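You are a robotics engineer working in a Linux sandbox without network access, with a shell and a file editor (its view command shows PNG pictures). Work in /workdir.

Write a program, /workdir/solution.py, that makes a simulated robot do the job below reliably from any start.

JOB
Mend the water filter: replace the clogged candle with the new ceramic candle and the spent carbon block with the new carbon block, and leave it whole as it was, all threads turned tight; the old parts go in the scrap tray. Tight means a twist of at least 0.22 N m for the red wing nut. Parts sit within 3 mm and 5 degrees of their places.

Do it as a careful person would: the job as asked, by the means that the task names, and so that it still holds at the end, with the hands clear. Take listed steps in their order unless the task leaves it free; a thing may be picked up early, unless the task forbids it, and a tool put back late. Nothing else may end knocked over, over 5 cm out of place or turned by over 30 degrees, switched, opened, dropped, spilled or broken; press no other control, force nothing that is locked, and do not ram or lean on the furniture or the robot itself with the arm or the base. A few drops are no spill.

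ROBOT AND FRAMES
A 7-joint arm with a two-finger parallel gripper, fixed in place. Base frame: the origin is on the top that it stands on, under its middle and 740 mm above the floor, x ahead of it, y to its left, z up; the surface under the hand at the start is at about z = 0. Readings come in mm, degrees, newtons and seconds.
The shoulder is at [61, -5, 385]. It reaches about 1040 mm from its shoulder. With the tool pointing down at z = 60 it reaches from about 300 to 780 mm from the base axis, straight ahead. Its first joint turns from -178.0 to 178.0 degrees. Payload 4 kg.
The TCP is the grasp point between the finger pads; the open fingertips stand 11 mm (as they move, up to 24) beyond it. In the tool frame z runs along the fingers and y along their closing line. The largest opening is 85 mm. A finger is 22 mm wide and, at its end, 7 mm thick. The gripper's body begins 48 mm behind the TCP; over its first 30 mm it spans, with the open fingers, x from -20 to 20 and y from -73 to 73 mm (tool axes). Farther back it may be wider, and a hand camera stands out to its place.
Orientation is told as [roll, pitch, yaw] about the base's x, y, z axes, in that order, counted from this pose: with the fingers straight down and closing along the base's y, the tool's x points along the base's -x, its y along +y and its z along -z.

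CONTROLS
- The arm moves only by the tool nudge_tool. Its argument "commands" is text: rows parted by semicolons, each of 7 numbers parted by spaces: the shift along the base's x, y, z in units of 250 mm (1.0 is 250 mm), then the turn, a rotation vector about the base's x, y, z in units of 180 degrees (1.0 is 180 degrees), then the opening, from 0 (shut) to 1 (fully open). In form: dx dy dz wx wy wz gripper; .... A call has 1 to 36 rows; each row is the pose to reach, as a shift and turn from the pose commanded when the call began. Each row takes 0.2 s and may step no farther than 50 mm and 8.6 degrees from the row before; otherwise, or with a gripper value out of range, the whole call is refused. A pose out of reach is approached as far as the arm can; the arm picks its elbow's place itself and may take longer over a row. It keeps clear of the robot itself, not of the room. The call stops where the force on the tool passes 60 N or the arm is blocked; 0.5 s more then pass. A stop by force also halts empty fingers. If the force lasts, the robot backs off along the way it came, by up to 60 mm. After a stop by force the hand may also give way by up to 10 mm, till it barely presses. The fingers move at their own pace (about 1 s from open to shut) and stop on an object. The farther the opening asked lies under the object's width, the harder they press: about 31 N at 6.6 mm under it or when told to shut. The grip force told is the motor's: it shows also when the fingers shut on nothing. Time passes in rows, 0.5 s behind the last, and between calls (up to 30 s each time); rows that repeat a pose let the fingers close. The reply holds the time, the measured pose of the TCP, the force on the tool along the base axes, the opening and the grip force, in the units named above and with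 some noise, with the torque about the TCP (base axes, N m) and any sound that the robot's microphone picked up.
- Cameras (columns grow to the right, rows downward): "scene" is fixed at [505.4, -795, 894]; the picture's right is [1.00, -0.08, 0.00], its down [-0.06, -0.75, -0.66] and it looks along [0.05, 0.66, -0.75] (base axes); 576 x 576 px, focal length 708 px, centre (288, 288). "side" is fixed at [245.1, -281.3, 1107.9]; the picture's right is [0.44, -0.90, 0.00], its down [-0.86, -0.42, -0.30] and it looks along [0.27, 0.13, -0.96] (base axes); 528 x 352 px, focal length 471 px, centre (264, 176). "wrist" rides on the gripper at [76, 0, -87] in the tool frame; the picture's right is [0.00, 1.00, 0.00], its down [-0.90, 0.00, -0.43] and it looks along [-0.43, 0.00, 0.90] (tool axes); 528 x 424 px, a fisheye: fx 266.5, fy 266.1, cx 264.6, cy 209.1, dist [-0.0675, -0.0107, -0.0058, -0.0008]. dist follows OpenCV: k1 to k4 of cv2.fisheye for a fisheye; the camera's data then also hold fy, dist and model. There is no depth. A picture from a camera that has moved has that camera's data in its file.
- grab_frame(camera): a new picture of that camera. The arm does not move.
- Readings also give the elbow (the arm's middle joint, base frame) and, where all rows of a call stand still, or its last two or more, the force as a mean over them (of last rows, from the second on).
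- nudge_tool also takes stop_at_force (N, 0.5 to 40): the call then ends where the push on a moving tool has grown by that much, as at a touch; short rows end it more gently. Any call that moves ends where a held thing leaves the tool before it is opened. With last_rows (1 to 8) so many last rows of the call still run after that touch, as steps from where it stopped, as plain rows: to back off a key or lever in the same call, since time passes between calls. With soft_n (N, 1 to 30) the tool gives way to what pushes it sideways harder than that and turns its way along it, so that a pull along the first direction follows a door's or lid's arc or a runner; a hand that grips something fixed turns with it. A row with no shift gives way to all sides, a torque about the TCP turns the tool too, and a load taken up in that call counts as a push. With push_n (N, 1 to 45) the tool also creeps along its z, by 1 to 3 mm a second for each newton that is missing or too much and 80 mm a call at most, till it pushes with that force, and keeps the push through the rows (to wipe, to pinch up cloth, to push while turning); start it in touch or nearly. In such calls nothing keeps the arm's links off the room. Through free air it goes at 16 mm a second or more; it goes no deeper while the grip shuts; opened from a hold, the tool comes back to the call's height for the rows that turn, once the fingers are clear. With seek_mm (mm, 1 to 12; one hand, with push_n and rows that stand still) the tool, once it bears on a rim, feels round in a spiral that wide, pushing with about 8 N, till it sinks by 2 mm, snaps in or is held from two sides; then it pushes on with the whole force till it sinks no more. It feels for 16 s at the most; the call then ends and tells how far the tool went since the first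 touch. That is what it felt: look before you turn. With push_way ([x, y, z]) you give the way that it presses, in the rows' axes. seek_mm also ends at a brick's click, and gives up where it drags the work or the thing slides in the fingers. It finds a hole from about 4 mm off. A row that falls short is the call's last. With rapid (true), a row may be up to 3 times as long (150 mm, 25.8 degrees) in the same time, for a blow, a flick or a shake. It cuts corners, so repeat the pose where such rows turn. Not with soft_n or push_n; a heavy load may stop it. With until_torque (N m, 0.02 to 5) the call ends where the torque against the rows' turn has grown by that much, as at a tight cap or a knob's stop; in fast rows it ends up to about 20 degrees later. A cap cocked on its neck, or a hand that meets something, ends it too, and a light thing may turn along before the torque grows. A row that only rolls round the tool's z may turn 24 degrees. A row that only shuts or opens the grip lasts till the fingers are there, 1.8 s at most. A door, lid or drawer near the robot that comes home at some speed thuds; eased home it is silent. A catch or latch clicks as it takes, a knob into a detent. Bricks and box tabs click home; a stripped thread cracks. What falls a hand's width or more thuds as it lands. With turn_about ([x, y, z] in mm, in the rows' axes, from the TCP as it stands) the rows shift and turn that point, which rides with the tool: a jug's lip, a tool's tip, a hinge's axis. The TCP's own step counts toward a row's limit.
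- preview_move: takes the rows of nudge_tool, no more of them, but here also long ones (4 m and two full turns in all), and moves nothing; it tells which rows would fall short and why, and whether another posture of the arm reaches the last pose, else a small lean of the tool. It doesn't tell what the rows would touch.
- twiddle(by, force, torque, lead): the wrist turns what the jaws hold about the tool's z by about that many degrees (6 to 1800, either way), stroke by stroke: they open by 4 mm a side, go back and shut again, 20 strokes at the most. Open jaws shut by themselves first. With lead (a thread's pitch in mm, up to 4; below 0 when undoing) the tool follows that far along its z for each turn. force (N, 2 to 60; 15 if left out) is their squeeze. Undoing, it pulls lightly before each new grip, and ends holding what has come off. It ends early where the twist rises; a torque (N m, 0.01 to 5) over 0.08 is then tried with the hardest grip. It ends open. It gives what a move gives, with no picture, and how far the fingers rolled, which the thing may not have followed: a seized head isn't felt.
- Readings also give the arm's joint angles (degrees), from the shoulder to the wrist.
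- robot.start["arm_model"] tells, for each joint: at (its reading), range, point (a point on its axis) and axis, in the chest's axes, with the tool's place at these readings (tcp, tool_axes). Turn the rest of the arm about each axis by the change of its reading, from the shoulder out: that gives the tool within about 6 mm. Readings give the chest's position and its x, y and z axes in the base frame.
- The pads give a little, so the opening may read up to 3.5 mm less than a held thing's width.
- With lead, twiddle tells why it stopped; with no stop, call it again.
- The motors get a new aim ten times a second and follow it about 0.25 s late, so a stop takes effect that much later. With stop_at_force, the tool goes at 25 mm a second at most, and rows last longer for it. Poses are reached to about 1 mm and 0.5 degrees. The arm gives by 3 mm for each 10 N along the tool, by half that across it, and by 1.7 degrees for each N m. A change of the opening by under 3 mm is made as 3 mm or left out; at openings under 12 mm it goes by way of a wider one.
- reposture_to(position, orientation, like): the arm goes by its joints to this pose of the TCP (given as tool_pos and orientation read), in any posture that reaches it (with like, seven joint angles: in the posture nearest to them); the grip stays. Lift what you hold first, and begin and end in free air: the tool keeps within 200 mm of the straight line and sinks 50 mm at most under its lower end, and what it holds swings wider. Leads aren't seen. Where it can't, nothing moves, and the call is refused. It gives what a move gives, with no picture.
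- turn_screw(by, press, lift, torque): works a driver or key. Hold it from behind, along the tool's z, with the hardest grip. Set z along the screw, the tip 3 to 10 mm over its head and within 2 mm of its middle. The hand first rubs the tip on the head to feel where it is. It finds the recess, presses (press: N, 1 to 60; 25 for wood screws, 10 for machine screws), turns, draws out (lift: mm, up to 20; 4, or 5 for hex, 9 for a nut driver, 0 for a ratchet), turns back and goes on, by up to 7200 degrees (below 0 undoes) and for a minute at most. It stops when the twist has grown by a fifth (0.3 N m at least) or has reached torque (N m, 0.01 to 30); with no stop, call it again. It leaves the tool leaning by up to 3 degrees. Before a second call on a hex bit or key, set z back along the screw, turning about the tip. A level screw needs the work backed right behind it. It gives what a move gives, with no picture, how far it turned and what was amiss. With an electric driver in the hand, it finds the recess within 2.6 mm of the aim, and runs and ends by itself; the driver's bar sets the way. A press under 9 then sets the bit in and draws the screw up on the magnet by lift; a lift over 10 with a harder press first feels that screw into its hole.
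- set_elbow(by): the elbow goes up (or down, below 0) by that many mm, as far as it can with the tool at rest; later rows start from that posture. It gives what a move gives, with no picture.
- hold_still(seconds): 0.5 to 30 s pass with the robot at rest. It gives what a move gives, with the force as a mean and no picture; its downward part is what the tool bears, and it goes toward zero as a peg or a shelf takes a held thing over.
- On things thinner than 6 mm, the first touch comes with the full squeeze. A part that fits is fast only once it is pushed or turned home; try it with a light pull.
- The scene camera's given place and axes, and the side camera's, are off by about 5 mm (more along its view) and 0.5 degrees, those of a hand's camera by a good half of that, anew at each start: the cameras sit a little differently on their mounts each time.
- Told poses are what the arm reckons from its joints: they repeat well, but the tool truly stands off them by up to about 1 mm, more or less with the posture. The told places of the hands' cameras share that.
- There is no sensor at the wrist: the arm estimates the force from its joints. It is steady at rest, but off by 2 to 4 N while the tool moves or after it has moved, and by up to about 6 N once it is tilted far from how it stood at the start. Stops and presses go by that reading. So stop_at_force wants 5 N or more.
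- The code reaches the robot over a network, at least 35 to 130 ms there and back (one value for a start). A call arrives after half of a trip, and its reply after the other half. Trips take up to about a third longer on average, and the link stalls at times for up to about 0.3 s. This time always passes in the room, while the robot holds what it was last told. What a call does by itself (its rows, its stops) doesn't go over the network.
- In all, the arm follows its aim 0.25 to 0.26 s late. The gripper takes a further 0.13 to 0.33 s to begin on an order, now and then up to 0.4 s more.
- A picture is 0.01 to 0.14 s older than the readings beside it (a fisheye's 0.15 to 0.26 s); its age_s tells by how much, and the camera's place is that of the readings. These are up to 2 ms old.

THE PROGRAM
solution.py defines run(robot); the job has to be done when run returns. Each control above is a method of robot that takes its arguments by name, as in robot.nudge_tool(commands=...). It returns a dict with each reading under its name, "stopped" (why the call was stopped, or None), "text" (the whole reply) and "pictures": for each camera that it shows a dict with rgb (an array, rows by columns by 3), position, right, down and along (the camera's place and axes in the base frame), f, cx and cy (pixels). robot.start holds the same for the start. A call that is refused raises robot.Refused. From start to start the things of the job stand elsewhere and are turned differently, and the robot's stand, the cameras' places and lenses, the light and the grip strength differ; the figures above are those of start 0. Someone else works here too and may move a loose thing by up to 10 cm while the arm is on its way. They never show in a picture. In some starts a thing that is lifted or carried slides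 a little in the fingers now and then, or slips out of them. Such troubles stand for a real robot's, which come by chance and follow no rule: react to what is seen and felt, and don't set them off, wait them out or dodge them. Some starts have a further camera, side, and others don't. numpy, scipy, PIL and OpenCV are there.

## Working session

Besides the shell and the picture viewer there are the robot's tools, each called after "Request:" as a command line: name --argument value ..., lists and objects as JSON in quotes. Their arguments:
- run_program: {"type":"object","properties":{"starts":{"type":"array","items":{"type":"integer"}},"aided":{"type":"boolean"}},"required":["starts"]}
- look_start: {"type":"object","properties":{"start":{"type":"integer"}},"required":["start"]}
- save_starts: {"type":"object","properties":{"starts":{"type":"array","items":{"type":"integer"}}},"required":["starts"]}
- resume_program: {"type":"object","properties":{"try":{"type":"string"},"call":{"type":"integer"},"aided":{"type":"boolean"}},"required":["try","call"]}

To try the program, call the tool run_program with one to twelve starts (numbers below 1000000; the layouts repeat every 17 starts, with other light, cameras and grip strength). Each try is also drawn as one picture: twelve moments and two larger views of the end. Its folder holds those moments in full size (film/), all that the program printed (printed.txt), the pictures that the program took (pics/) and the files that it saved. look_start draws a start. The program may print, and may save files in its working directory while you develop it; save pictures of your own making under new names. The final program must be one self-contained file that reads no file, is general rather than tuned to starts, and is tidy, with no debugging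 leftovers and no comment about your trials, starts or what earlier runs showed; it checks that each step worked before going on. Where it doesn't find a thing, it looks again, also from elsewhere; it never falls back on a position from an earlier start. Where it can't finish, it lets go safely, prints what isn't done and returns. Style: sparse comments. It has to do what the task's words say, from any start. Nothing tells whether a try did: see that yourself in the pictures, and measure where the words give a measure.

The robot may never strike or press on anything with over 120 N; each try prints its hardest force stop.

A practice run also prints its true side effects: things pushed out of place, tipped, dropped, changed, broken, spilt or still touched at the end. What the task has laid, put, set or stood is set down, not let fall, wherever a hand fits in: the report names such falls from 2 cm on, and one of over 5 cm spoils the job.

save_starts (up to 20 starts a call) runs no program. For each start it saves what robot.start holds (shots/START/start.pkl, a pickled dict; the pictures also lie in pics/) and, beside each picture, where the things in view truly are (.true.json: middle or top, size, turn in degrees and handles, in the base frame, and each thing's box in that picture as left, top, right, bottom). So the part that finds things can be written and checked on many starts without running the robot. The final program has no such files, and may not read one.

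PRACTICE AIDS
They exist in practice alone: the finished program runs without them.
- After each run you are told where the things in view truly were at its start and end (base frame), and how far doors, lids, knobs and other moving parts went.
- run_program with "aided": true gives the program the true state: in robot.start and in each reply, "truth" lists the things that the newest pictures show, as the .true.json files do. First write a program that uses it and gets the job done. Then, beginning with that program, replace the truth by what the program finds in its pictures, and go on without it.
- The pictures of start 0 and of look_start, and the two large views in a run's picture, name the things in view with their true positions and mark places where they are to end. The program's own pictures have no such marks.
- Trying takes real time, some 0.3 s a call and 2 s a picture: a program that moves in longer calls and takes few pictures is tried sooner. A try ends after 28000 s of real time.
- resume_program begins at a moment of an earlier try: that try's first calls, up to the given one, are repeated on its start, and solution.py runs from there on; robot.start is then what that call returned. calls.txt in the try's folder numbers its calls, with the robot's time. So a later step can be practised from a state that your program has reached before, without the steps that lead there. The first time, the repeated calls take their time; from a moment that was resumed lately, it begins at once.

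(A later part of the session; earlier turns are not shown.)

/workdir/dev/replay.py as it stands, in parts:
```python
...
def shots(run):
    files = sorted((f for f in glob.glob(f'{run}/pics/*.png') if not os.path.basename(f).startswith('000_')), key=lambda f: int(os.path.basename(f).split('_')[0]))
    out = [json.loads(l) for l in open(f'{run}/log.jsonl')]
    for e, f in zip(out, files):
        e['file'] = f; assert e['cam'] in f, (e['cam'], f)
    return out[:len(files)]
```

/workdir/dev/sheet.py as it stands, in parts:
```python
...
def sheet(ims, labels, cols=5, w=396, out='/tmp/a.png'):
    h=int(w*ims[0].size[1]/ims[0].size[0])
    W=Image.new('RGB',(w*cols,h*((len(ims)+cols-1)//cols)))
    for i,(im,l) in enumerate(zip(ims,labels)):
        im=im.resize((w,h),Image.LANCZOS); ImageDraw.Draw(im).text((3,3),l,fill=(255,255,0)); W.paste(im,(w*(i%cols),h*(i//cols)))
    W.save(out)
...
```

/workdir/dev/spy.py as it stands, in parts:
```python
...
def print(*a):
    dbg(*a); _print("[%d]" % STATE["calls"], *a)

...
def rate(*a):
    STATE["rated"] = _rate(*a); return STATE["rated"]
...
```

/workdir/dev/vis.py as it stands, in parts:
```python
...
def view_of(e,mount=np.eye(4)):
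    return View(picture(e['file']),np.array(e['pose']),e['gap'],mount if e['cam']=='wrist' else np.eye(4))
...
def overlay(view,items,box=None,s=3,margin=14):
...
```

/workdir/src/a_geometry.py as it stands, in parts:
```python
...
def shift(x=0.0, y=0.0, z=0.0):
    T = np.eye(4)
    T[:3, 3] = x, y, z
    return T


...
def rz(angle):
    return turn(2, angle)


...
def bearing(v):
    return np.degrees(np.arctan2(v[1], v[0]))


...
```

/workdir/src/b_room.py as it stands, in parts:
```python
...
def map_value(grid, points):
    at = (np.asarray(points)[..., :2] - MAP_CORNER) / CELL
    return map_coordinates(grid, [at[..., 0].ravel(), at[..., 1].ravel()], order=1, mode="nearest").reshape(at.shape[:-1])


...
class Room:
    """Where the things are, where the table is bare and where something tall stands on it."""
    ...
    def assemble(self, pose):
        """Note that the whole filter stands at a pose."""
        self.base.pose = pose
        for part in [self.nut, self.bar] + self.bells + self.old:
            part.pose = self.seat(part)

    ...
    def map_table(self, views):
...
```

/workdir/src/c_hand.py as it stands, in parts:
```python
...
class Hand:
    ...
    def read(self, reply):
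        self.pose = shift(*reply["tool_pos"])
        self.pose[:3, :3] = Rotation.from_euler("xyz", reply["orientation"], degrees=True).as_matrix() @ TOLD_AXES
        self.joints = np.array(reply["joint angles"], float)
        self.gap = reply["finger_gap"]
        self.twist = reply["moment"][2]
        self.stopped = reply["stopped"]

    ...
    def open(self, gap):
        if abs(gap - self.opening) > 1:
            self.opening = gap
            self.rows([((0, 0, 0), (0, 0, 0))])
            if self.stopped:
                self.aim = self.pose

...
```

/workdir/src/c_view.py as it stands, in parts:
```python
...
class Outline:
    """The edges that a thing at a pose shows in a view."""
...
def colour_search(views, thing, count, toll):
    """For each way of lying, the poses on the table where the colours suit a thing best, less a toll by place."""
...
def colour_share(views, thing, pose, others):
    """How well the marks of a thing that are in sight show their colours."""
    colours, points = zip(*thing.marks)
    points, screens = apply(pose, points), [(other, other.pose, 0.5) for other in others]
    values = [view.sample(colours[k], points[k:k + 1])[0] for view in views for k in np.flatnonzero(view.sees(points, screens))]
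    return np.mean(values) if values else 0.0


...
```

```bash
cd /workdir && cat src/e_job.py; cat dev/spy.py
```

```text
# ---------------------------------------------------------------- the job

NUT_OPENING = 52.0
NUT_PULL = 2.2
TIGHT = 0.38


class Job:
    def __init__(self, robot):
        self.room = Room()
        self.hand = Hand(robot, self.room)
        self.eyes = Eyes(robot, self.hand, self.room)

    def steps(self):
        """Each step as its name, its part and an action that tells whether the step is done."""
        room = self.room
        moves = [("set out", part, "table") for part in room.new]
        moves += [("take off", part, "table") for part in [room.nut, room.bar] + room.bells]
        for old, new in zip(room.old, room.new):
            moves += [("scrap", old, "tray"), ("fit", new, "filter")]
        moves += [("put back", part, "filter") for part in room.bells + [room.bar, room.nut]]
        return ([("find the things", None, self.eyes.survey)]
                + [("%s the %s" % (verb, part.name), part, functools.partial(self.carry, part, place)) for verb, part, place in moves]
                + [("tighten the wing nut", room.nut, self.tighten), ("check the result", None, self.inspect)])

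    def persist(self, part, action):
        """Repeat an action till it is done; after a setback, get clear and find the part anew."""
        upset = False
        for _ in range(12):
            try:
                if upset:
                    self.get_clear()
                    if part:
                        self.eyes.find(part)
                upset = False
                if action():
                    return
            except Setback as setback:
                print("Setback: %s." % setback)
                upset = True
        raise GiveUp("it went wrong too often")

    def get_clear(self):
        """Put down what the hand holds, open it and raise it."""
        hand = self.hand
        if hand.held:
            self.set_down()
        hand.open(max(hand.opening, NUT_OPENING))
        hand.rise_to(max(hand.aim[2, 3] + HOVER, 250))

    def set_down(self):
        """Put the held part on the table or, failing that, lower it till it rests and let go."""
        hand, part = self.hand, self.hand.held
        try:
            hand.rise_to(hand.aim[2, 3] + rise_for(self.room, part, part.pose))
            self.put(part, self.free_spot_for(part), "table")
        except (Setback, GiveUp):
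            with contextlib.suppress(Slipped):
                while hand.held and hand.feel(up(hand.aim, -100)):
                    pass
            hand.release(opening_for(part))

    def whereabouts(self, part):
        room = self.room
        off = inv(room.seat(part)) @ part.pose
        highest = THREAD_TOP - NUT_SEAT + 3 if part is room.nut else 2.5
        if norm(off[:2, 3]) < 3 and -2.5 < off[2, 3] < highest and lean(off) < 5:
            return "filter"
        holder = room.holder(part.middle())
        if holder is room.tray:
            return "tray"
        return "table" if holder is None and part.standing() and (part not in room.new or handy(room, part)) else None

    def carry(self, part, place):
        """Move a part toward the table, the tray or its seat in the filter; True if it is there already."""
        if self.whereabouts(part) == place:
            return True
        if part is self.room.nut and self.whereabouts(part) == "filter":
            self.unscrew()
            self.put(part, self.free_spot_for(part), "table")
        else:
            self.put(part, *self.pick(part, place))
        self.eyes.check(part)
        return False

    def plan(self, part, place):
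        """A grip, a goal and its place; where no grip suits both ends, the goal is a stop on the table."""
        room, move = self.room, None
        if place == "filter" and part.standing():
            move = plan_move(room, part, [(0, room.seat(part))], 20, heading_matters=True)
        elif place == "tray":
            move = plan_move(room, part, room.tray_spots(part))
        if move:
            return *move, place
        spots = room.free_spots(part)
        move = plan_move(room, part, spots)
        if not move and part.is_round and not part.standing():
            move = plan_move(room, part, [(cost, spot @ rz(azimuth(spot[:3, 3]) + way) @ part.rests()[1])
                                          for cost, spot in spots[:3] for way in (0, 180)])
        if not move:
            raise GiveUp("the %s cannot be reached" % part.name)
        return *move, "table"

    def free_spot_for(self, held):
        options = [(cost + pose_cost(self.room, held, spot @ rz(spin) @ inv(self.hand.grip), HOVER), spot @ rz(spin))
                   for cost, spot in self.room.free_spots(held, 4) for spin in ANY_WAY]
        cost, goal = min(options, key=lambda option: option[0], default=(np.inf, None))
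        if cost == np.inf:
            raise GiveUp("there is no room for the " + held.name)
        return goal

    def pick(self, part, place):
        """Take a part and lift it free. Returns where it is to go: a pose and a place."""
        hand, eyes = self.hand, self.eyes
        for attempt in range(6):
            T, goal, target = self.plan(part, place)
            grip, holder = inv(part.pose) @ T, self.room.holder(goal[:3, 3])
            goal = goal if holder is None else inv(holder.pose) @ goal
            hand.open(opening_for(part))
            hand.travel(up(T, HOVER))
            if eyes.check(part) > 8:
                continue
            T = above_table(part.pose @ grip, part.width)
            hand.travel(up(T, HOVER - 10))
            if not hand.feel(T):
                raise Setback("the hand met something on its way to the " + part.name)
            if eyes.confirm(part, [eyes.look()], 0.6 * SURE) or attempt > 2:
                break
            hand.rise_to(hand.aim[2, 3] + HOVER)
        else:
            raise Setback("the %s does not stay put" % part.name)
        better = above_table(part.pose @ grip, part.width)
        if norm(better[:3, 3] - T[:3, 3]) > 2:
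            hand.feel(better)
        hand.open(0)
        if abs(hand.gap - part.width) > 3.5:
            hand.open(opening_for(part))
            raise Setback("the fingers missed the " + part.name)
        hand.take(part)
        hand.line(up(hand.aim, rise_for(self.room, part, part.pose)), step=12)
        return goal if holder is None else holder.pose @ goal, target

    def put(self, part, goal, place):
        hand, room = self.hand, self.room
        if place == "filter" and part is room.nut:
            goal = up(goal, THREAD_TOP - NUT_SEAT)
        rise = rise_for(room, part, goal)
        holder = {"filter": room.base, "tray": room.tray}.get(place)
        self.eyes.check_load()
        for _ in range(4):
            hand.travel(up(goal, rise) @ inv(hand.grip))
            before = np.eye(4) if holder is None else holder.pose
            moved = self.eyes.check_load(holder)
            goal = goal if holder is None else holder.pose @ inv(before) @ goal
            if moved < 8:
                break
        T = goal @ inv(hand.grip)
        hand.travel(up(T, rise))
        if place == "filter":
            self.insert(part, T, rise)
        else:
            hand.line(up(T, 14), step=12)
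            if hand.feel(up(T, -6)):
                hand.feel(up(T, -25))
        hand.release(opening_for(part))
        part.pose = shift(*(part.pose - goal)[:2, 3]) @ goal
        hand.line(up(hand.aim, HOVER), step=15)

    def insert(self, part, T, rise):
        """Lower the held part into its seat; where it lands on a rim, try again a little to the side."""
        hand = self.hand
        reach = {Nut: 1.0, Bar: 1.0, Bell: 2.0}.get(type(part), 3.0)
        start = rise - 8
        for dx, dy, _ in np.vstack([np.zeros(3), circle(1.2 * reach, 0, sides=6), circle(2.4 * reach, 0, sides=10)]):
            aim = shift(dx, dy) @ T
            hand.line(up(aim, start), step=10)
            hand.feel(up(aim, -5))
            if part is self.room.bar and 3 < hand.pose[2, 3] - T[2, 3] < 12:
                hand.feel(up(aim, -7), 16)
            high = hand.pose[2, 3] - T[2, 3]
            if high < 3:
                return
            start = high + 4
            hand.line(up(hand.aim, 4), step=10)
        raise Setback("the %s does not go into its seat" % part.name)

    def spin(self):
        """How far the hand is rolled from the middle of its range."""
        return wrap(bearing(self.hand.aim[:2, 0]) - azimuth(self.hand.aim[:3, 3]))

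    def reach_nut(self, way):
        """Put the open fingers round the nut's hub, with room for a stroke either way round."""
        hand, nut = self.hand, self.room.nut
        hand.open(NUT_OPENING)
        for _ in range(4):
            ahead = azimuth(nut.pose[:3, 3])
            spin = (bearing(nut.pose[:2, 0]) - ahead + 90 + 50 * way) % 180 - 90 - 50 * way
            x, y = self.room.base.pose[:2, 3]
            T = shift(x, y, nut.pose[2, 3]) @ grip_pose(nut, ahead + spin, 0)
            hand.travel(up(T, 40))
            if self.eyes.check(nut) < 2 and norm(hand.pose[:2, 3] - (x, y)) < 3:
                break
        if self.whereabouts(nut) != "filter" or not hand.feel(T):
            raise Setback("the hand does not get round the wing nut")

    def pinch_nut(self):
        self.hand.open(0)
        if not 12 < self.hand.gap < 24:
            raise Setback("the fingers missed the wing nut")

    def turn_nut(self, angle, pull=0.0, **options):
        """Turn the pinched nut and follow its thread; True if nothing stopped the hand."""
        nut, before = self.room.nut, self.spin()
        rise = np.clip(nut.pose[2, 3] + PITCH * angle / 360, NUT_SEAT, THREAD_TOP) - nut.pose[2, 3]
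        arrived = self.hand.roll(angle, rise + pull, **options)
        nut.pose = up(nut.pose, rise) @ rz(self.spin() - before)
        return arrived

    def unscrew(self):
        """Turn the nut under a light pull, half a turn at a time, till it follows the pull."""
        hand, nut = self.hand, self.room.nut
        self.reach_nut(1)
        for _ in range(24):
            self.pinch_nut()
            aim, height = hand.aim[2, 3] - nut.pose[2, 3], hand.pose[2, 3] - nut.pose[2, 3]
            self.turn_nut(90 - self.spin(), NUT_PULL)
            if hand.pose[2, 3] - nut.pose[2, 3] - height > 0.5 * NUT_PULL:
                hand.roll(-15, NUT_PULL, step=5)
                hand.roll(15, step=5)
                if hand.pose[2, 3] - nut.pose[2, 3] - height > 1.3 * NUT_PULL:
                    break
            hand.line(up(hand.aim, nut.pose[2, 3] + aim - hand.aim[2, 3]))
            hand.open(NUT_OPENING)
            hand.roll(-180)
        else:
            raise GiveUp("the nut does not come free")
        nut.pose = hand.pose @ inv(grip_pose(nut, 0, 0))
        hand.take(nut)
        hand.roll(-90, rise_for(self.room, nut, nut.pose), step=10)

    def tighten(self):
        """Run the nut down in half turns, and the last of its thread in small steps."""
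        hand, nut = self.hand, self.room.nut
        if not self.carry(nut, "filter"):
            return False
        self.reach_nut(-1)
        for _ in range(24):
            angle = 90 + self.spin()
            if nut.pose[2, 3] - NUT_SEAT > PITCH * (0.6 + angle / 360):
                self.pinch_nut()
                if not self.turn_nut(-angle, until_torque=0.7):
                    raise Setback("the wing nut sticks")
            elif self.careful_stroke(angle):
                hand.line(up(hand.aim, HOVER), step=15)
                return True
            hand.open(NUT_OPENING)
            hand.roll(180)
        raise GiveUp("the nut does not get tight")

    def careful_stroke(self, angle):
        """Turn in small steps; True, with the fingers open, once the nut has resisted enough."""
        hand = self.hand
        rest = hand.mean_twist()
        self.pinch_nut()
        count = int(np.ceil(angle / 10))
        for _ in range(count):
            self.turn_nut(-angle / count, step=5)
            if hand.twist - rest > TIGHT:
                loaded = hand.mean_twist()
                if loaded - rest > TIGHT:
                    hand.open(NUT_OPENING)
                    rest = hand.mean_twist()
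                    if loaded - rest > TIGHT:
                        return True
                    self.pinch_nut()
        return False

    def inspect(self):
        """A last look at every part, from above the filter and from above the tray."""
        room, eyes = self.room, self.eyes
        self.hand.open(85)
        for holder, place, parts in ((room.base, "filter", [room.nut, room.bar] + room.bells + room.new), (room.tray, "tray", room.old)):
            views = [view for heading in (-60, 60) for view in eyes.look_at(holder.middle(), 280, heading)]
            eyes.confirm(holder, views)
            for part in parts:
                if not eyes.confirm(part, views, 0.6 * SURE):
                    eyes.find(part)
                if self.whereabouts(part) != place:
                    raise GiveUp("the %s is not in the %s" % (part.name, place))
        return True


def run(robot):
    job = Job(robot)
    steps = job.steps()
    for n, (_, part, action) in enumerate(steps):
        try:
            job.persist(part, action)
        except (GiveUp, robot.Refused) as trouble:
            with contextlib.suppress(Setback, robot.Refused):
                job.get_clear()
            print("Stopped: %s. Not done: %s." % (trouble, "; ".join(name for name, _, _ in steps[n:])))
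            return
    print("The filter is mended.")


# ================= development only =================
import json, time
NAMES = {"wing nut": "red wing nut", "clamp bar": "clamp bar", "candle's bell": "filter bell", "carbon block's bell": "filter bell",
         "clogged candle": "clogged candle", "spent carbon block": "spent carbon block", "new candle": "new ceramic candle", "new carbon block": "new carbon block",
         "scrap tray": "twin scrap"}
STATE = dict(truth=[], calls=0, clock=0, depth=0, tag="", t0=time.time())

class Spy:
    def __init__(self, robot):
        self._r = robot
        self.start, self.Refused = robot.start, robot.Refused
        self.f = open("calls.log", "w")
    def __getattr__(self, name):
        def call(**kw):
            try:
                o = getattr(self._r, name)(**kw)
            except self.Refused as e:
                dbg("REFUSED", name, kw, e); raise
            STATE["calls"] += 1
            if name == "grab_frame":
                STATE["truth"] = o.get("truth", [])
                job = STATE["job"]; h = job.hand
                with open("log.jsonl", "a") as f:
                    f.write(json.dumps(dict(tag=STATE["tag"], cam=kw["camera"], call=STATE["calls"], pose=h.pose.tolist(), gap=h.gap, held=h.held and h.held.name,
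                                            truth=STATE["truth"], mount=job.eyes.mount.tolist(), room={t.name: t.pose.round(4).tolist() for t in job.room.things()},
                                            position=list(map(float, o["pictures"][kw["camera"]]["position"])))) + "\n")
            elif "clock" in o:
                keys = ['clock','tool_pos','orientation','force','moment','finger_gap','gripper_force']
                ex = [l for l in o['text'].split('\n') if l.split(':')[0] not in keys + ['elbow','chest position','chest axes',"joints allow a turn about the tool's z of",'joint angles','mean force', 'stops so far']]
                STATE["clock"] = o["clock"]
                self.f.write("%d %s %s j=%s %s\n" % (STATE["calls"], name[:5], ' '.join(str(o.get(k)).replace(' ','') for k in keys), [round(v) for v in o.get('joint angles', [])], '; '.join(ex))); self.f.flush()
                if "leant" in o["text"] or "thud" in o["text"] or "crack" in o["text"]: dbg("!!", ex)
            return o
        return call

_print = print
def dbg(*a):
    with open("debug.txt", "a") as f: _print("%4d %4.0f" % (STATE["calls"], STATE["clock"]), "  " * STATE["depth"], *a, file=f)
def print(*a):
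    dbg(*a); _print("[%d]" % STATE["calls"], *a)

def off_truth(thing):
    ts = [t for t in STATE["truth"] if t["name"] == NAMES.get(thing.name)]
    if not ts or thing.pose is None: return ""
    if "centre" not in ts[0]: return "err %.1f" % norm(thing.pose[:2, 3] - ts[0]["top"][:2])
    t = min(ts, key=lambda t: norm(thing.middle() - t["centre"]))
    return "err %s tilt %s/%.0f" % ((thing.middle() - t["centre"]).round(1).tolist(), t["tilt"], lean(thing.pose))

def show(v):
    if isinstance(v, Thing): return v.name
    if isinstance(v, np.ndarray): return str(v[:3, 3].round(1).tolist()) if v.shape == (4, 4) else str(v.round(1).tolist())
    if isinstance(v, (float, np.floating)): return "%.2f" % v
    if isinstance(v, (list, tuple)): return "(" + ",".join(show(x) for x in v) + ")"
    if isinstance(v, View): return "v"
    return str(v) if isinstance(v, (str, int, bool, np.bool_)) or v is None else "."

def traced(owner, name, enter=True):
    f = getattr(owner, name)
    def g(self, *a, **k):
        if enter: dbg(name, *map(show, a))
        old, STATE["tag"] = STATE["tag"], name + " " + " ".join(x.name for x in a if isinstance(x, Thing))
        STATE["depth"] += 1
        try:
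            r = f(self, *a, **k)
        finally:
            STATE["depth"] -= 1; STATE["tag"] = old
        things = [x for x in a if isinstance(x, Thing)] + ([self.hand.held] if name == "check_load" and self.hand.held else [])
        extra = [show(t.pose) + " " + off_truth(t) for t in things] if owner is Eyes else []
        if name == "check_load": extra.append("grip " + show(self.hand.grip))
        if name == "calibrate": extra.append("mount " + show(self.mount) + " base " + show(self.room.base.pose) + " %.1f nut " % bearing(self.room.base.pose[:2, 0]) + off_truth(self.room.nut))
        if name in ("turn_nut", "careful_stroke"): extra.append("nut z %.2f hand z %.2f twist %.2f gap %.1f" % (self.room.nut.pose[2, 3], self.hand.pose[2, 3], self.hand.twist, self.hand.gap))
        if owner is Eyes or not enter or r is not None: dbg("->" if enter else name, *([] if enter else map(show, a)), show(r), *extra)
        return r
    setattr(owner, name, g)
for n in ("find", "calibrate", "examine"): traced(Eyes, n)
for n in ("check", "check_load"): traced(Eyes, n, False)
for n in ("carry", "unscrew", "tighten", "inspect", "get_clear", "set_down"): traced(Job, n)
for n in ("turn_nut", "careful_stroke", "plan", "insert"): traced(Job, n, False)
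traced(Hand, "mean_twist", False)
_confirm, _rate, _guesses, _fit, _feel = Eyes.confirm, rate, guesses, fit, Hand.feel
def rate(*a):
    STATE["rated"] = _rate(*a); return STATE["rated"]
def guesses(views, room, thing):
    G = _guesses(views, room, thing); dbg("guesses", thing.name, len(views), *[show(T) + "%.0f" % lean(T) for T in G]); return G
def fit(*a, **k):
    r = _fit(*a, **k)
    if "reaches" in k: dbg("calib share %.2f" % r[2])
    return r
def confirm(self, thing, views, *a):
    before = thing.pose; r = _confirm(self, thing, views, *a)
    dbg("confirm", thing.name, r, "%.2f" % STATE["rated"][0], "shift", (STATE["rated"][1] - before)[:2, 3].round(1).tolist(), off_truth(thing)); return r
Eyes.confirm = confirm
def feel(self, target, force=7.0):
    r = _feel(self, target, force)
    if not r: dbg("feel stop %.1f above aim" % (self.pose[2, 3] - target[2, 3]))
    return r
Hand.feel = feel
_init = Job.__init__
def init(self, robot):
    _init(self, robot); STATE["job"] = self
Job.__init__ = init
_run = run
def run(robot):
    try:
        _run(Spy(robot))
    finally:
        _print("sim %.0f s, real %.0f s" % (STATE["clock"], time.time() - STATE["t0"]))
```

```bash
cd /workdir && ls dev runs | head -150; cat dev/vis.py; cat dev/replay.py; cat dev/sheet.py; df -h /workdir | tail -1; free -m
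```

```text
dev:
chroma.py
col.py
e1.py
e10.py
e11.py
e12.py
e2.py
e3.py
e4.py
e5.py
e6.py
e7.py
e8.py
e9.py
fake.py
lay.py
lib0.py
mont.py
mounts.pkl
replay.py
sheet.py
smp.py
spy.py
t_base.py
t_base_show.py
t_check.py
t_check_show.py
t_held.py
t_held_show.py
t_mount.py
t_one.py
t_one2.py
t_plate.py
t_start.py
t_survey.py
t_wall.py
truth_eyes.py
tune.py
vis.py

runs:
002_start0
003_start0
005_start0
006_start0
007_start0
008_start0
009_start0
010_start0
011_start0
012_start0
013_start0
014_start0
015_start1
015_start14
016_start10
016_start7
017_start1
017_start10
017_start2
017_start7
018_start1
019_start20
019_start21
019_start22
019_start23
019_start25
019_start26
019_start27
019_start28
019_start29
019_start30
019_start32
019_start33
020_start34
020_start35
020_start36
020_start37
020_start38
020_start39
020_start40
020_start41
020_start42
020_start43
020_start44
020_start47
"""Helpers for offline vision work."""
import sys; sys.path.insert(0,'/workdir/dev')
from replay import *
from sheet import sheet
exec(''.join(open('/workdir/src/'+f).read() for f in ('a_geometry.py','b_room.py','c_view.py')))
RUNS=sorted(glob.glob('/workdir/runs/01[79]_start*'))
def balls_of(e):
    b=hand_balls(e['gap']); b=b[b[:,2]>-80] if e['cam']=='wrist' else b
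    return np.column_stack([apply(np.array(e['pose']),b[:,:3]),b[:,3]+1.5])
def view_of(e,mount=np.eye(4)):
    return View(picture(e['file']),np.array(e['pose']),e['gap'],mount if e['cam']=='wrist' else np.eye(4))
def truth_of(e,name): return [t for t in e['truth'] if t['name']==name]
def base_truth(S):
    for e in S:
        if truth_of(e,'red wing nut') and truth_of(e,'filter base'):
            return shift(*truth_of(e,'red wing nut')[0]['centre'][:2])@rz(truth_of(e,'filter base')[0]['yaw'])
def overlay(view,items,box=None,s=3,margin=14):
    im=Image.fromarray(np.asarray(view.lens['rgb'])); pts=[]
    for thing,pose,others in items:
        o=Outline(view,thing,pose,others)
        if len(o.points): pts.append(o.pixels(pose)[0])
    pts=np.vstack(pts) if pts else np.array([[264.,212]])
    if box is None:
        c=(pts.min(0)+pts.max(0))/2; h=(pts.max(0)-pts.min(0)).max()/2+margin; box=[int(v) for v in (c[0]-h,c[1]-h,c[0]+h,c[1]+h)]
    k=640/(box[2]-box[0]); a=np.array(im.crop(box).resize((640,int((box[3]-box[1])*k)),Image.BICUBIC))
    for u,v in (pts-box[:2]+0.5)*k-0.5: cv2.circle(a,(int(round(u)),int(round(v))),1,(0,255,255),-1)
    return Image.fromarray(a)
class Model(Thing):
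    def __init__(s,*e,solids=(rod(1,0,1),)): s.edges=np.concatenate(e); s.pose=None; s.solids=s.screen=solids
def mounts():
    return pickle.load(open('/workdir/dev/mounts.pkl','rb'))
NAMES = {"wing nut": "red wing nut", "clamp bar": "clamp bar", "candle's bell": "filter bell", "carbon block's bell": "filter bell",
         "clogged candle": "clogged candle", "spent carbon block": "spent carbon block", "new candle": "new ceramic candle", "new carbon block": "new carbon block"}
def pose_from(t,part):
    c=np.array(t['centre'],float)
    if t['tilt']<30: return shift(c[0],c[1],t['foot_top_z'][0] if t['tilt']==0 else c[2]-part.height/2)@rz(t['yaw'])
    return shift(*c)@rz(t['yaw']+90)@ry(90)@shift(z=-part.height/2)
def walk(r,base=None):
    """yields (entry, room, truth per part)"""
    S=shots(r); room=Room(); room.base.pose=base if base is not None else base_truth(S)
    for p in [room.nut,room.bar]+room.bells+room.old: p.pose=room.seat(p)
    for e in S:
        told={}
        for t in truth_of(e,'twin scrap'): room.tray.pose=shift(*t['top'][:2])@rz(t['yaw'])
        for p in room.parts:
            ts=truth_of(e,NAMES[p.name])
            if isinstance(p,Bell):
                if e['held']==p.name: p.pose=shift(*np.array(e['pose'])[:3,3]-(0,0,106))
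                continue
            if ts: p.pose=pose_from(ts[0],p); told[p]=ts[0]
        ts=truth_of(e,'filter bell')
        if ts:
            best=min(itertools.permutations(room.bells,len(ts)),key=lambda bs:sum(norm(b.middle()-t['centre']) for b,t in zip(bs,ts)))
            for b,t in zip(best,ts): b.pose=pose_from(t,b); told[b]=t
        yield e,room,told
"""Load the solution's classes and a run's pictures."""
import sys, json, glob, os, pickle, time
import numpy as np
from PIL import Image
def load(build='/workdir/solution.py'):
    g = {'__name__': 'sol'}
    exec(compile(open(build).read(), build, 'exec'), g)
    return g
def picture(f):
    d = json.load(open(f.replace('.png', '.json')))
    d = {k: (np.array(v) if isinstance(v, list) else v) for k, v in d.items()}
    d['rgb'] = np.asarray(Image.open(f).convert('RGB'))
    return d
def shots(run):
    files = sorted((f for f in glob.glob(f'{run}/pics/*.png') if not os.path.basename(f).startswith('000_')), key=lambda f: int(os.path.basename(f).split('_')[0]))
    out = [json.loads(l) for l in open(f'{run}/log.jsonl')]
    for e, f in zip(out, files):
        e['file'] = f; assert e['cam'] in f, (e['cam'], f)
    return out[:len(files)]
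"""sheet.py run idx... : contact sheet of logged pictures"""
import sys; sys.path.insert(0,'/workdir/dev')
from replay import *
from PIL import ImageDraw
def sheet(ims, labels, cols=5, w=396, out='/tmp/a.png'):
    h=int(w*ims[0].size[1]/ims[0].size[0])
    W=Image.new('RGB',(w*cols,h*((len(ims)+cols-1)//cols)))
    for i,(im,l) in enumerate(zip(ims,labels)):
        im=im.resize((w,h),Image.LANCZOS); ImageDraw.Draw(im).text((3,3),l,fill=(255,255,0)); W.paste(im,(w*(i%cols),h*(i//cols)))
    W.save(out)
if __name__=='__main__':
    S=shots(sys.argv[1])
    if len(sys.argv)==2: print([(i,e['tag']) for i,e in enumerate(S) if e['tag']!='tighten'])
    else:
        idx=[int(a) for a in sys.argv[2:]]
        sheet([Image.open(S[i]['file']).convert('RGB') for i in idx],['%d %s'%(i,S[i]['tag']) for i in idx])
/dev/vda        252G  2.3G   79G   3% /
               total        used        free      shared  buff/cache   available
Mem:            3984         325        3694          13         176        3659
Swap:              0           0           0
```

```bash
cd /workdir && cat runs/020_start37/debug.txt | head -40; echo ....; tail -15 runs/020_start37/debug.txt | cut -c1-400; sed -n '/^10[89] /,$p' runs/020_start37/calls.log | cut -c1-330; cat dev/t_survey.py
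```

```text
   0    0  guesses filter base 3 [610.1, -192.7, 0.0]0 [593.4, -105.8, 0.0]0 [672.1, -163.7, 0.0]0
  14   22  guesses filter base 5 [615.4, -188.9, 0.0]0 [601.6, -107.4, 0.0]0
  14   22  calibrate [615.4, -188.9, 0.0] (v,v,v,v,v)
  29   62    calib share 0.70
  29   62  -> True mount [-0.1, 3.1, 1.3] base [610.7, -186.5, 0.0] -36.0 nut err [0.6, 0.6, 0.0] tilt 0/0
  29   62  find scrap tray (v,v,v,v,v)
  29   62    guesses scrap tray 5 [792.9, -375.7, 0.0]0 [744.2, -401.8, 0.0]0 [756.5, -337.9, 0.0]0
  29   62    examine scrap tray
  34   69    -> (0.27,[792.5, -372.3, 0.0]) [792.9, -375.7, 0.0] err 34.3
  34   69  -> None [792.5, -372.3, 0.0] err 37.7
  34   69  find new candle (v,v,v,v,v)
  34   69    guesses new candle 5 [442.3, -191.1, 0.0]0 [378.7, -131.2, 20.0]90 [629.2, 104.6, 20.0]90
  34   69    examine new candle
  39   78    -> (0.67,[442.7, -192.3, 0.0]) [442.3, -191.1, 0.0] err [0.3, 0.9, -0.5] tilt 0/0
  39   78  -> None [442.7, -192.3, 0.0] err [0.7, -0.3, -0.5] tilt 0/0
  39   78  find new carbon block (v,v,v,v,v)
  39   78    guesses new carbon block 5 [431.7, 121.8, 0.0]0 [496.4, 108.1, 20.4]90 [93.3, 66.2, 0.0]0
  39   78    examine new carbon block
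  42   85    -> (0.62,[432.4, 121.6, 0.0]) [431.7, 121.8, 0.0] err [-0.3, 0.8, -0.5] tilt 0/0
  42   85  -> None [432.4, 121.6, 0.0] err [0.4, 0.6, -0.5] tilt 0/0
  42   85  carry new candle table
  42   85  -> True
  42   85  carry new carbon block table
  42   85  -> True
  42   85  carry wing nut table
  42   85    unscrew
  47   93        confirm filter base True 0.65 shift [-0.1, -0.1] 
  47   93        confirm wing nut True 0.59 shift [0.1, 0.0] err [0.6, 0.6, 0.0] tilt 0/0
  47   93      check wing nut 0.00 [610.6, -186.4, 169.0] err [0.6, 0.6, 0.0] tilt 0/0
  50  100      turn_nut 107.40 2.20 True nut z 169.37 hand z 195.40 twist -0.10 gap 16.5
  55  199      turn_nut 180.00 2.20 True nut z 170.00 hand z 196.30 twist -0.09 gap 16.5
  60  230      turn_nut 180.00 2.20 True nut z 170.62 hand z 197.50 twist -0.04 gap 16.5
  65  241      turn_nut 180.00 2.20 True nut z 171.25 hand z 197.70 twist -0.12 gap 16.5
  70  252      turn_nut 180.00 2.20 True nut z 171.87 hand z 198.10 twist -0.09 gap 16.5
  75  262      turn_nut 180.00 2.20 True nut z 172.50 hand z 198.70 twist -0.21 gap 16.5
  80  273      turn_nut 180.00 2.20 True nut z 173.12 hand z 199.30 twist -0.09 gap 16.5
  85  283      turn_nut 180.00 2.20 True nut z 173.75 hand z 200.20 twist -0.08 gap 16.5
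  90  294      turn_nut 180.00 2.20 True nut z 174.37 hand z 200.20 twist -0.27 gap 16.5
  95  304      turn_nut 180.00 2.20 True nut z 175.00 hand z 201.00 twist -0.11 gap 16.5
 100  314      turn_nut 180.00 2.20 True nut z 175.62 hand z 201.50 twist -0.02 gap 16.5
....
  70  252      turn_nut 180.00 2.20 True nut z 171.87 hand z 198.10 twist -0.09 gap 16.5
  75  262      turn_nut 180.00 2.20 True nut z 172.50 hand z 198.70 twist -0.21 gap 16.5
  80  273      turn_nut 180.00 2.20 True nut z 173.12 hand z 199.30 twist -0.09 gap 16.5
  85  283      turn_nut 180.00 2.20 True nut z 173.75 hand z 200.20 twist -0.08 gap 16.5
  90  294      turn_nut 180.00 2.20 True nut z 174.37 hand z 200.20 twist -0.27 gap 16.5
  95  304      turn_nut 180.00 2.20 True nut z 175.00 hand z 201.00 twist -0.11 gap 16.5
 100  314      turn_nut 180.00 2.20 True nut z 175.62 hand z 201.50 twist -0.02 gap 16.5
 105  324      turn_nut 180.00 2.20 True nut z 176.00 hand z 202.00 twist -0.15 gap 16.5
 110  334      turn_nut 180.00 2.20 True nut z 176.00 hand z 204.80 twist 0.02 gap 16.5
 112  337      REFUSED nudge_tool {'commands': '0.00000 0.00000 0.01111 0.00000 0.00000 -0.05556 0.00000; 0.00000 0.00000 0.02222 0.00000 0.00000 -0.11111 0.00000; 0.00000 0.00000 0.03333 0.00000 0.00000 -0.16667 0.00000; 0.00000 0.00000 0.04444 0.00000 0.00000 -0.22222 0.00000; 0.00000 0.00000 0.05556 0.00000 0.00000 -0.27778 0.00000; 0.00000 0.00000 0.06667 0.00000 0.00000 -0.33333 0.00000; 0.00
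 112  337  get_clear
 112  337    set_down
 116  341      check_load 0.00 [610.2, -186.0, 204.8] err [0.2, -0.0, -0.2] tilt 0/0 grip [-0.0, -0.0, 26.0]
 119  346      feel stop 100.2 above aim
 122  350  Stopped: row 1 steps farther than a row can; nothing moved. Not done: take off the wing nut; take off the clamp bar; take off the candle's bell; take off the carbon block's bell; scrap the clogged candle; fit the new candle; scrap the spent carbon block; fit the new carbon block; put back the candle's bell; put back the carbon block's bell; put back the clamp bar; put back the wing nut;
108 nudge 329.6 [611.6,-186.0,201.7] [-0.4,0.1,71.2] [0.5,-0.3,-0.1] [0.03,0.12,-0.09] 52.5 0.0 j=[9, 58, 59, 75, -50, 74, -58] 
109 nudge 331.4 [610.5,-186.1,201.9] [-0.2,0.1,71.4] [-2.3,0.3,0.3] [0.11,-0.03,-0.12] 16.5 37.1 j=[9, 58, 59, 75, -49, 74, -58] 
110 nudge 334.3 [610.5,-187.3,204.8] [0.0,-0.2,-108.7] [0.8,0.6,-0.3] [-0.03,0.02,0.02] 16.5 36.7 j=[-47, 66, -70, 71, 61, 81, 53] 
111 nudge 335.6 [610.8,-186.4,206.1] [0.0,-0.3,-123.7] [0.6,-1.1,-0.3] [0.08,0.03,-0.14] 16.5 37.2 j=[-46, 65, -67, 71, 58, 79, 40] 
112 nudge 336.9 [611.1,-186.7,206.3] [0.0,0.0,-108.7] [0.7,-1.3,0.7] [0.08,0.06,-0.04] 16.5 36.5 j=[-47, 66, -70, 71, 61, 81, 54] 
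113 nudge 338.3 [610.2,-186.1,231.6] [0.0,-0.1,-108.7] [0.7,-0.3,-1.2] [-0.01,0.04,-0.12] 16.5 36.7 j=[-46, 64, -71, 70, 59, 83, 55] 
114 hold_ 339.6 [610.2,-186.0,230.7] [0.0,0.0,-108.7] [0.6,-0.3,-1.0] [-0.02,0.03,-0.11] 16.5 36.9 j=[-46, 64, -71, 70, 59, 83, 55] 
115 hold_ 340.8 [610.2,-186.0,230.8] [0.0,0.0,-108.7] [0.6,-0.3,-1.0] [-0.01,0.04,-0.12] 16.5 37.0 j=[-46, 64, -71, 70, 59, 83, 55] 
117 nudge 342.6 [610.6,-186.0,250.9] [0.0,0.0,-108.7] [0.5,-1.8,-1.1] [0.19,0.03,-0.13] 16.5 37.2 j=[-46, 62, -71, 68, 58, 85, 56] 
118 repos 345.0 [596.7,-179.4,210.8] [4.4,2.6,-134.5] [-1.8,-1.4,4.2] [-0.06,-0.06,-0.01] 16.5 37.2 j=[-44, 52, -49, 82, 43, 60, 33] stopped: the force on the tool passed its limit at 90 N (the readings are from after the stop); the commanded pose is now the measured one
119 nudge 346.5 [596.9,-178.7,211.0] [4.7,2.7,-134.4] [-1.1,-0.6,1.1] [0.03,-0.14,0.02] 16.5 36.9 j=[-44, 52, -49, 82, 43, 60, 33] stopped in row 3: the force on the tool changed by as much as was asked; the commanded pose now lies on the row's line, as far along as the tool got
120 nudge 347.8 [597.0,-178.7,210.8] [4.4,2.3,-134.4] [0.5,-0.3,0.3] [-0.04,0.02,-0.01] 39.3 0.1 j=[-44, 52, -49, 82, 43, 61, 33] 
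121 nudge 349.1 [597.0,-178.7,210.9] [4.4,2.3,-134.4] [0.5,-0.4,0.3] [-0.03,0.0,0.0] 52.5 0.1 j=[-44, 52, -49, 82, 43, 61, 33] 
122 nudge 350.4 [597.4,-178.6,266.0] [4.4,2.3,-134.4] [0.7,-0.9,-0.5] [-0.02,0.12,0.01] 52.5 0.1 j=[-44, 48, -51, 78, 40, 67, 36] 
exec(open('/workdir/dev/vis.py').read())
MT=mounts()
def tpos(t): return np.array(t.get('centre',t.get('top'))[:2],float)
for r in RUNS[int(sys.argv[1])::2]:
    S=shots(r); V=[view_of(e) for e in S if e['tag']=='survey']
    tr={}
    for e in S[:6]:
        for t in e['truth']: tr.setdefault(t['name'],t)
    room=Room(); txt=r[-11:]
    for thing,name in ((room.base,'red wing nut'),(room.tray,'twin scrap'),(room.new[0],'new ceramic candle'),(room.new[1],'new carbon block')):
        t0=time.time()
        if thing is room.new[0]:
            room.map_table(V)
            for v in V:
                if not v.fixed: v.mount(MT[r][0])
        G=guesses(V,room,thing); thing.pose=G[0][1]
        if thing is room.base:
            for p in [room.nut,room.bar]+room.bells+room.old: p.pose=room.seat(p)
        txt+='\n    %s %s edge %.0f %.1fs '%(name[-6:],tr[name].get('tilt'),map_value(room.to_edge,tpos(tr[name])[None])[0],time.time()-t0)+' | '.join('%s%.2f d%.0f'%('L' if lean(T)>20 else '',s,norm(thing.middle(T)[:2]-tpos(tr[name]))) for s,T in G[:4])
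        if thing is room.base: txt+=' yaw %.1f'%wrap(bearing(thing.pose[:2,0])-tr['filter base']['yaw'])
    print(txt,flush=True)
```

```bash
cd /workdir && cat > dev/t_tray.py <<'EOF'
exec(open('/workdir/dev/vis.py').read())
for r in sorted(glob.glob('/workdir/runs/020_*')):
    if not os.path.exists(r+'/log.jsonl'): continue
    S=shots(r); sw=[e for e in S if e['tag']=='']; ex=[e for e in S if e['tag']=='examine scrap tray']
    if not ex: print(r,'no'); continue
    sw=[e for e in sw if e['call']<ex[0]['call']]
    tr=[t for e in S for t in e['truth'] if 'scrap' in t['name']][:2]
    print(r[-11:],len(sw),[(t['name'],t.get('top'),t.get('centre'),t.get('size'),t.get('yaw')) for t in tr], 'guess',np.array(ex[0]['room']['scrap tray'])[:2,3].round(), round(bearing(np.array(ex[0]['room']['scrap tray'])[:2,0])))
EOF
python3 dev/t_tray.py
```

```text
020_start34 5 [('twin scrap', [757.0, -375.0, 4.0], None, [194.0, 144.0], -45.0), ('twin scrap', [757.0, -375.0, 4.0], None, [194.0, 144.0], -45.0)] guess [ 790. -365.] 34
/workdir/runs/020_start35 no
020_start36 5 [('twin scrap', [721.0, -410.0, 4.0], None, [194.0, 144.0], -45.0), ('twin scrap', [721.0, -410.0, 4.0], None, [194.0, 144.0], -45.0)] guess [ 707. -445.] 170
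020_start37 5 [('twin scrap', [792.0, -410.0, 4.0], None, [194.0, 144.0], -45.0), ('twin scrap', [792.0, -410.0, 4.0], None, [194.0, 144.0], -45.0)] guess [ 793. -376.] -135
/workdir/runs/020_start38 no
020_start39 5 [('twin scrap', [757.0, -375.0, 4.0], None, [194.0, 144.0], -45.0), ('twin scrap', [757.0, -375.0, 4.0], None, [194.0, 144.0], -45.0)] guess [ 729. -310.] 48
020_start40 5 [('twin scrap', [651.0, -269.0, 4.0], None, [194.0, 144.0], -45.0), ('twin scrap', [651.0, -269.0, 4.0], None, [194.0, 144.0], -45.0)] guess [ 600. -289.] -134
020_start41 5 [('twin scrap', [615.0, -375.0, 4.0], None, [194.0, 144.0], -45.0), ('twin scrap', [615.0, -375.0, 4.0], None, [194.0, 144.0], -45.0)] guess [ 581. -413.] -177
/workdir/runs/020_start42 no
/workdir/runs/020_start43 no
/workdir/runs/020_start44 no
/workdir/runs/020_start47 no
```

```bash
cd /workdir && cat > dev/t_tray.py <<'EOF'
exec(open('/workdir/dev/vis.py').read())
ims=[];labs=[]
for r in sorted(glob.glob('/workdir/runs/020_*')):
    if not os.path.exists(r+'/log.jsonl'): continue
    S=shots(r); sw=[e for e in S if e['tag']=='']; ex=[e for e in S if e['tag']=='examine scrap tray']
    if not ex: continue
    sw=[e for e in sw if e['call']<ex[0]['call']]
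    t=[t for e in S for t in e['truth'] if t['name']=='twin scrap'][0]
    V=[view_of(e,np.array(ex[0]['mount'])) for e in sw]
    room=Room(); room.assemble(np.array(ex[0]['room']['filter base'])); room.map_table(V)
    T=shift(*t['top'][:2])@rz(t['yaw'])
    print(r[-11:],'edge',map_value(room.to_edge,T[None,:3,3]).round(),'true rate %.2f'%rate(V,room,room.tray,T)[0], 'share %.2f'%colour_share(V,room.tray,T,[]))
    P=colour_search(V,room.tray,3,lambda p:np.zeros(len(p)))
    print('    ',[((p-T)[:2,3].round().tolist(),round(bearing(p[:2,0])),round(rate(V,room,room.tray,p)[0],2)) for p in P])
    for v in V[:4]:
        o=Outline(v,room.tray,T,[])
        if len(o.points)>30:
            ims.append(overlay(v,[(room.tray,T,[])]).resize((400,400))); labs.append(r[-7:])
sheet(ims[:15],labs[:15],5,380)
EOF
python3 dev/t_tray.py
```

```text
020_start34 edge [-51.] true rate 0.54 share 0.92
     [([3.0, 5.0], -40, np.float64(0.54)), ([13.0, -30.0], -150, np.float64(0.31)), ([-32.0, 10.0], -130, np.float64(0.18))]
020_start36 edge [-60.] true rate 0.58 share 0.93
     [([14.0, 0.0], 150, np.float64(0.58)), ([-6.0, 40.0], -130, np.float64(0.18)), ([-31.0, 5.0], 50, np.float64(0.23))]
020_start37 edge [-49.] true rate 0.55 share 0.92
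     [([13.0, -5.0], 130, np.float64(0.54)), ([8.0, 30.0], 40, np.float64(0.2)), ([-27.0, -5.0], 60, np.float64(0.27))]
020_start39 edge [-65.] true rate 0.59 share 0.95
     [([8.0, 5.0], 140, np.float64(0.59)), ([18.0, -30.0], 40, np.float64(0.32)), ([-27.0, 10.0], -130, np.float64(0.24))]
020_start40 edge [-66.] true rate 0.39 share 0.85
     [([9.0, -1.0], 150, np.float64(0.33)), ([-1.0, 44.0], 40, np.float64(0.12)), ([-26.0, 9.0], 50, np.float64(0.22))]
020_start41 edge [-52.] true rate 0.57 share 0.87
     [([5.0, 5.0], 150, np.float64(0.57)), ([5.0, 45.0], -140, np.float64(0.13)), ([40.0, 0.0], -130, np.float64(0.23))]
```

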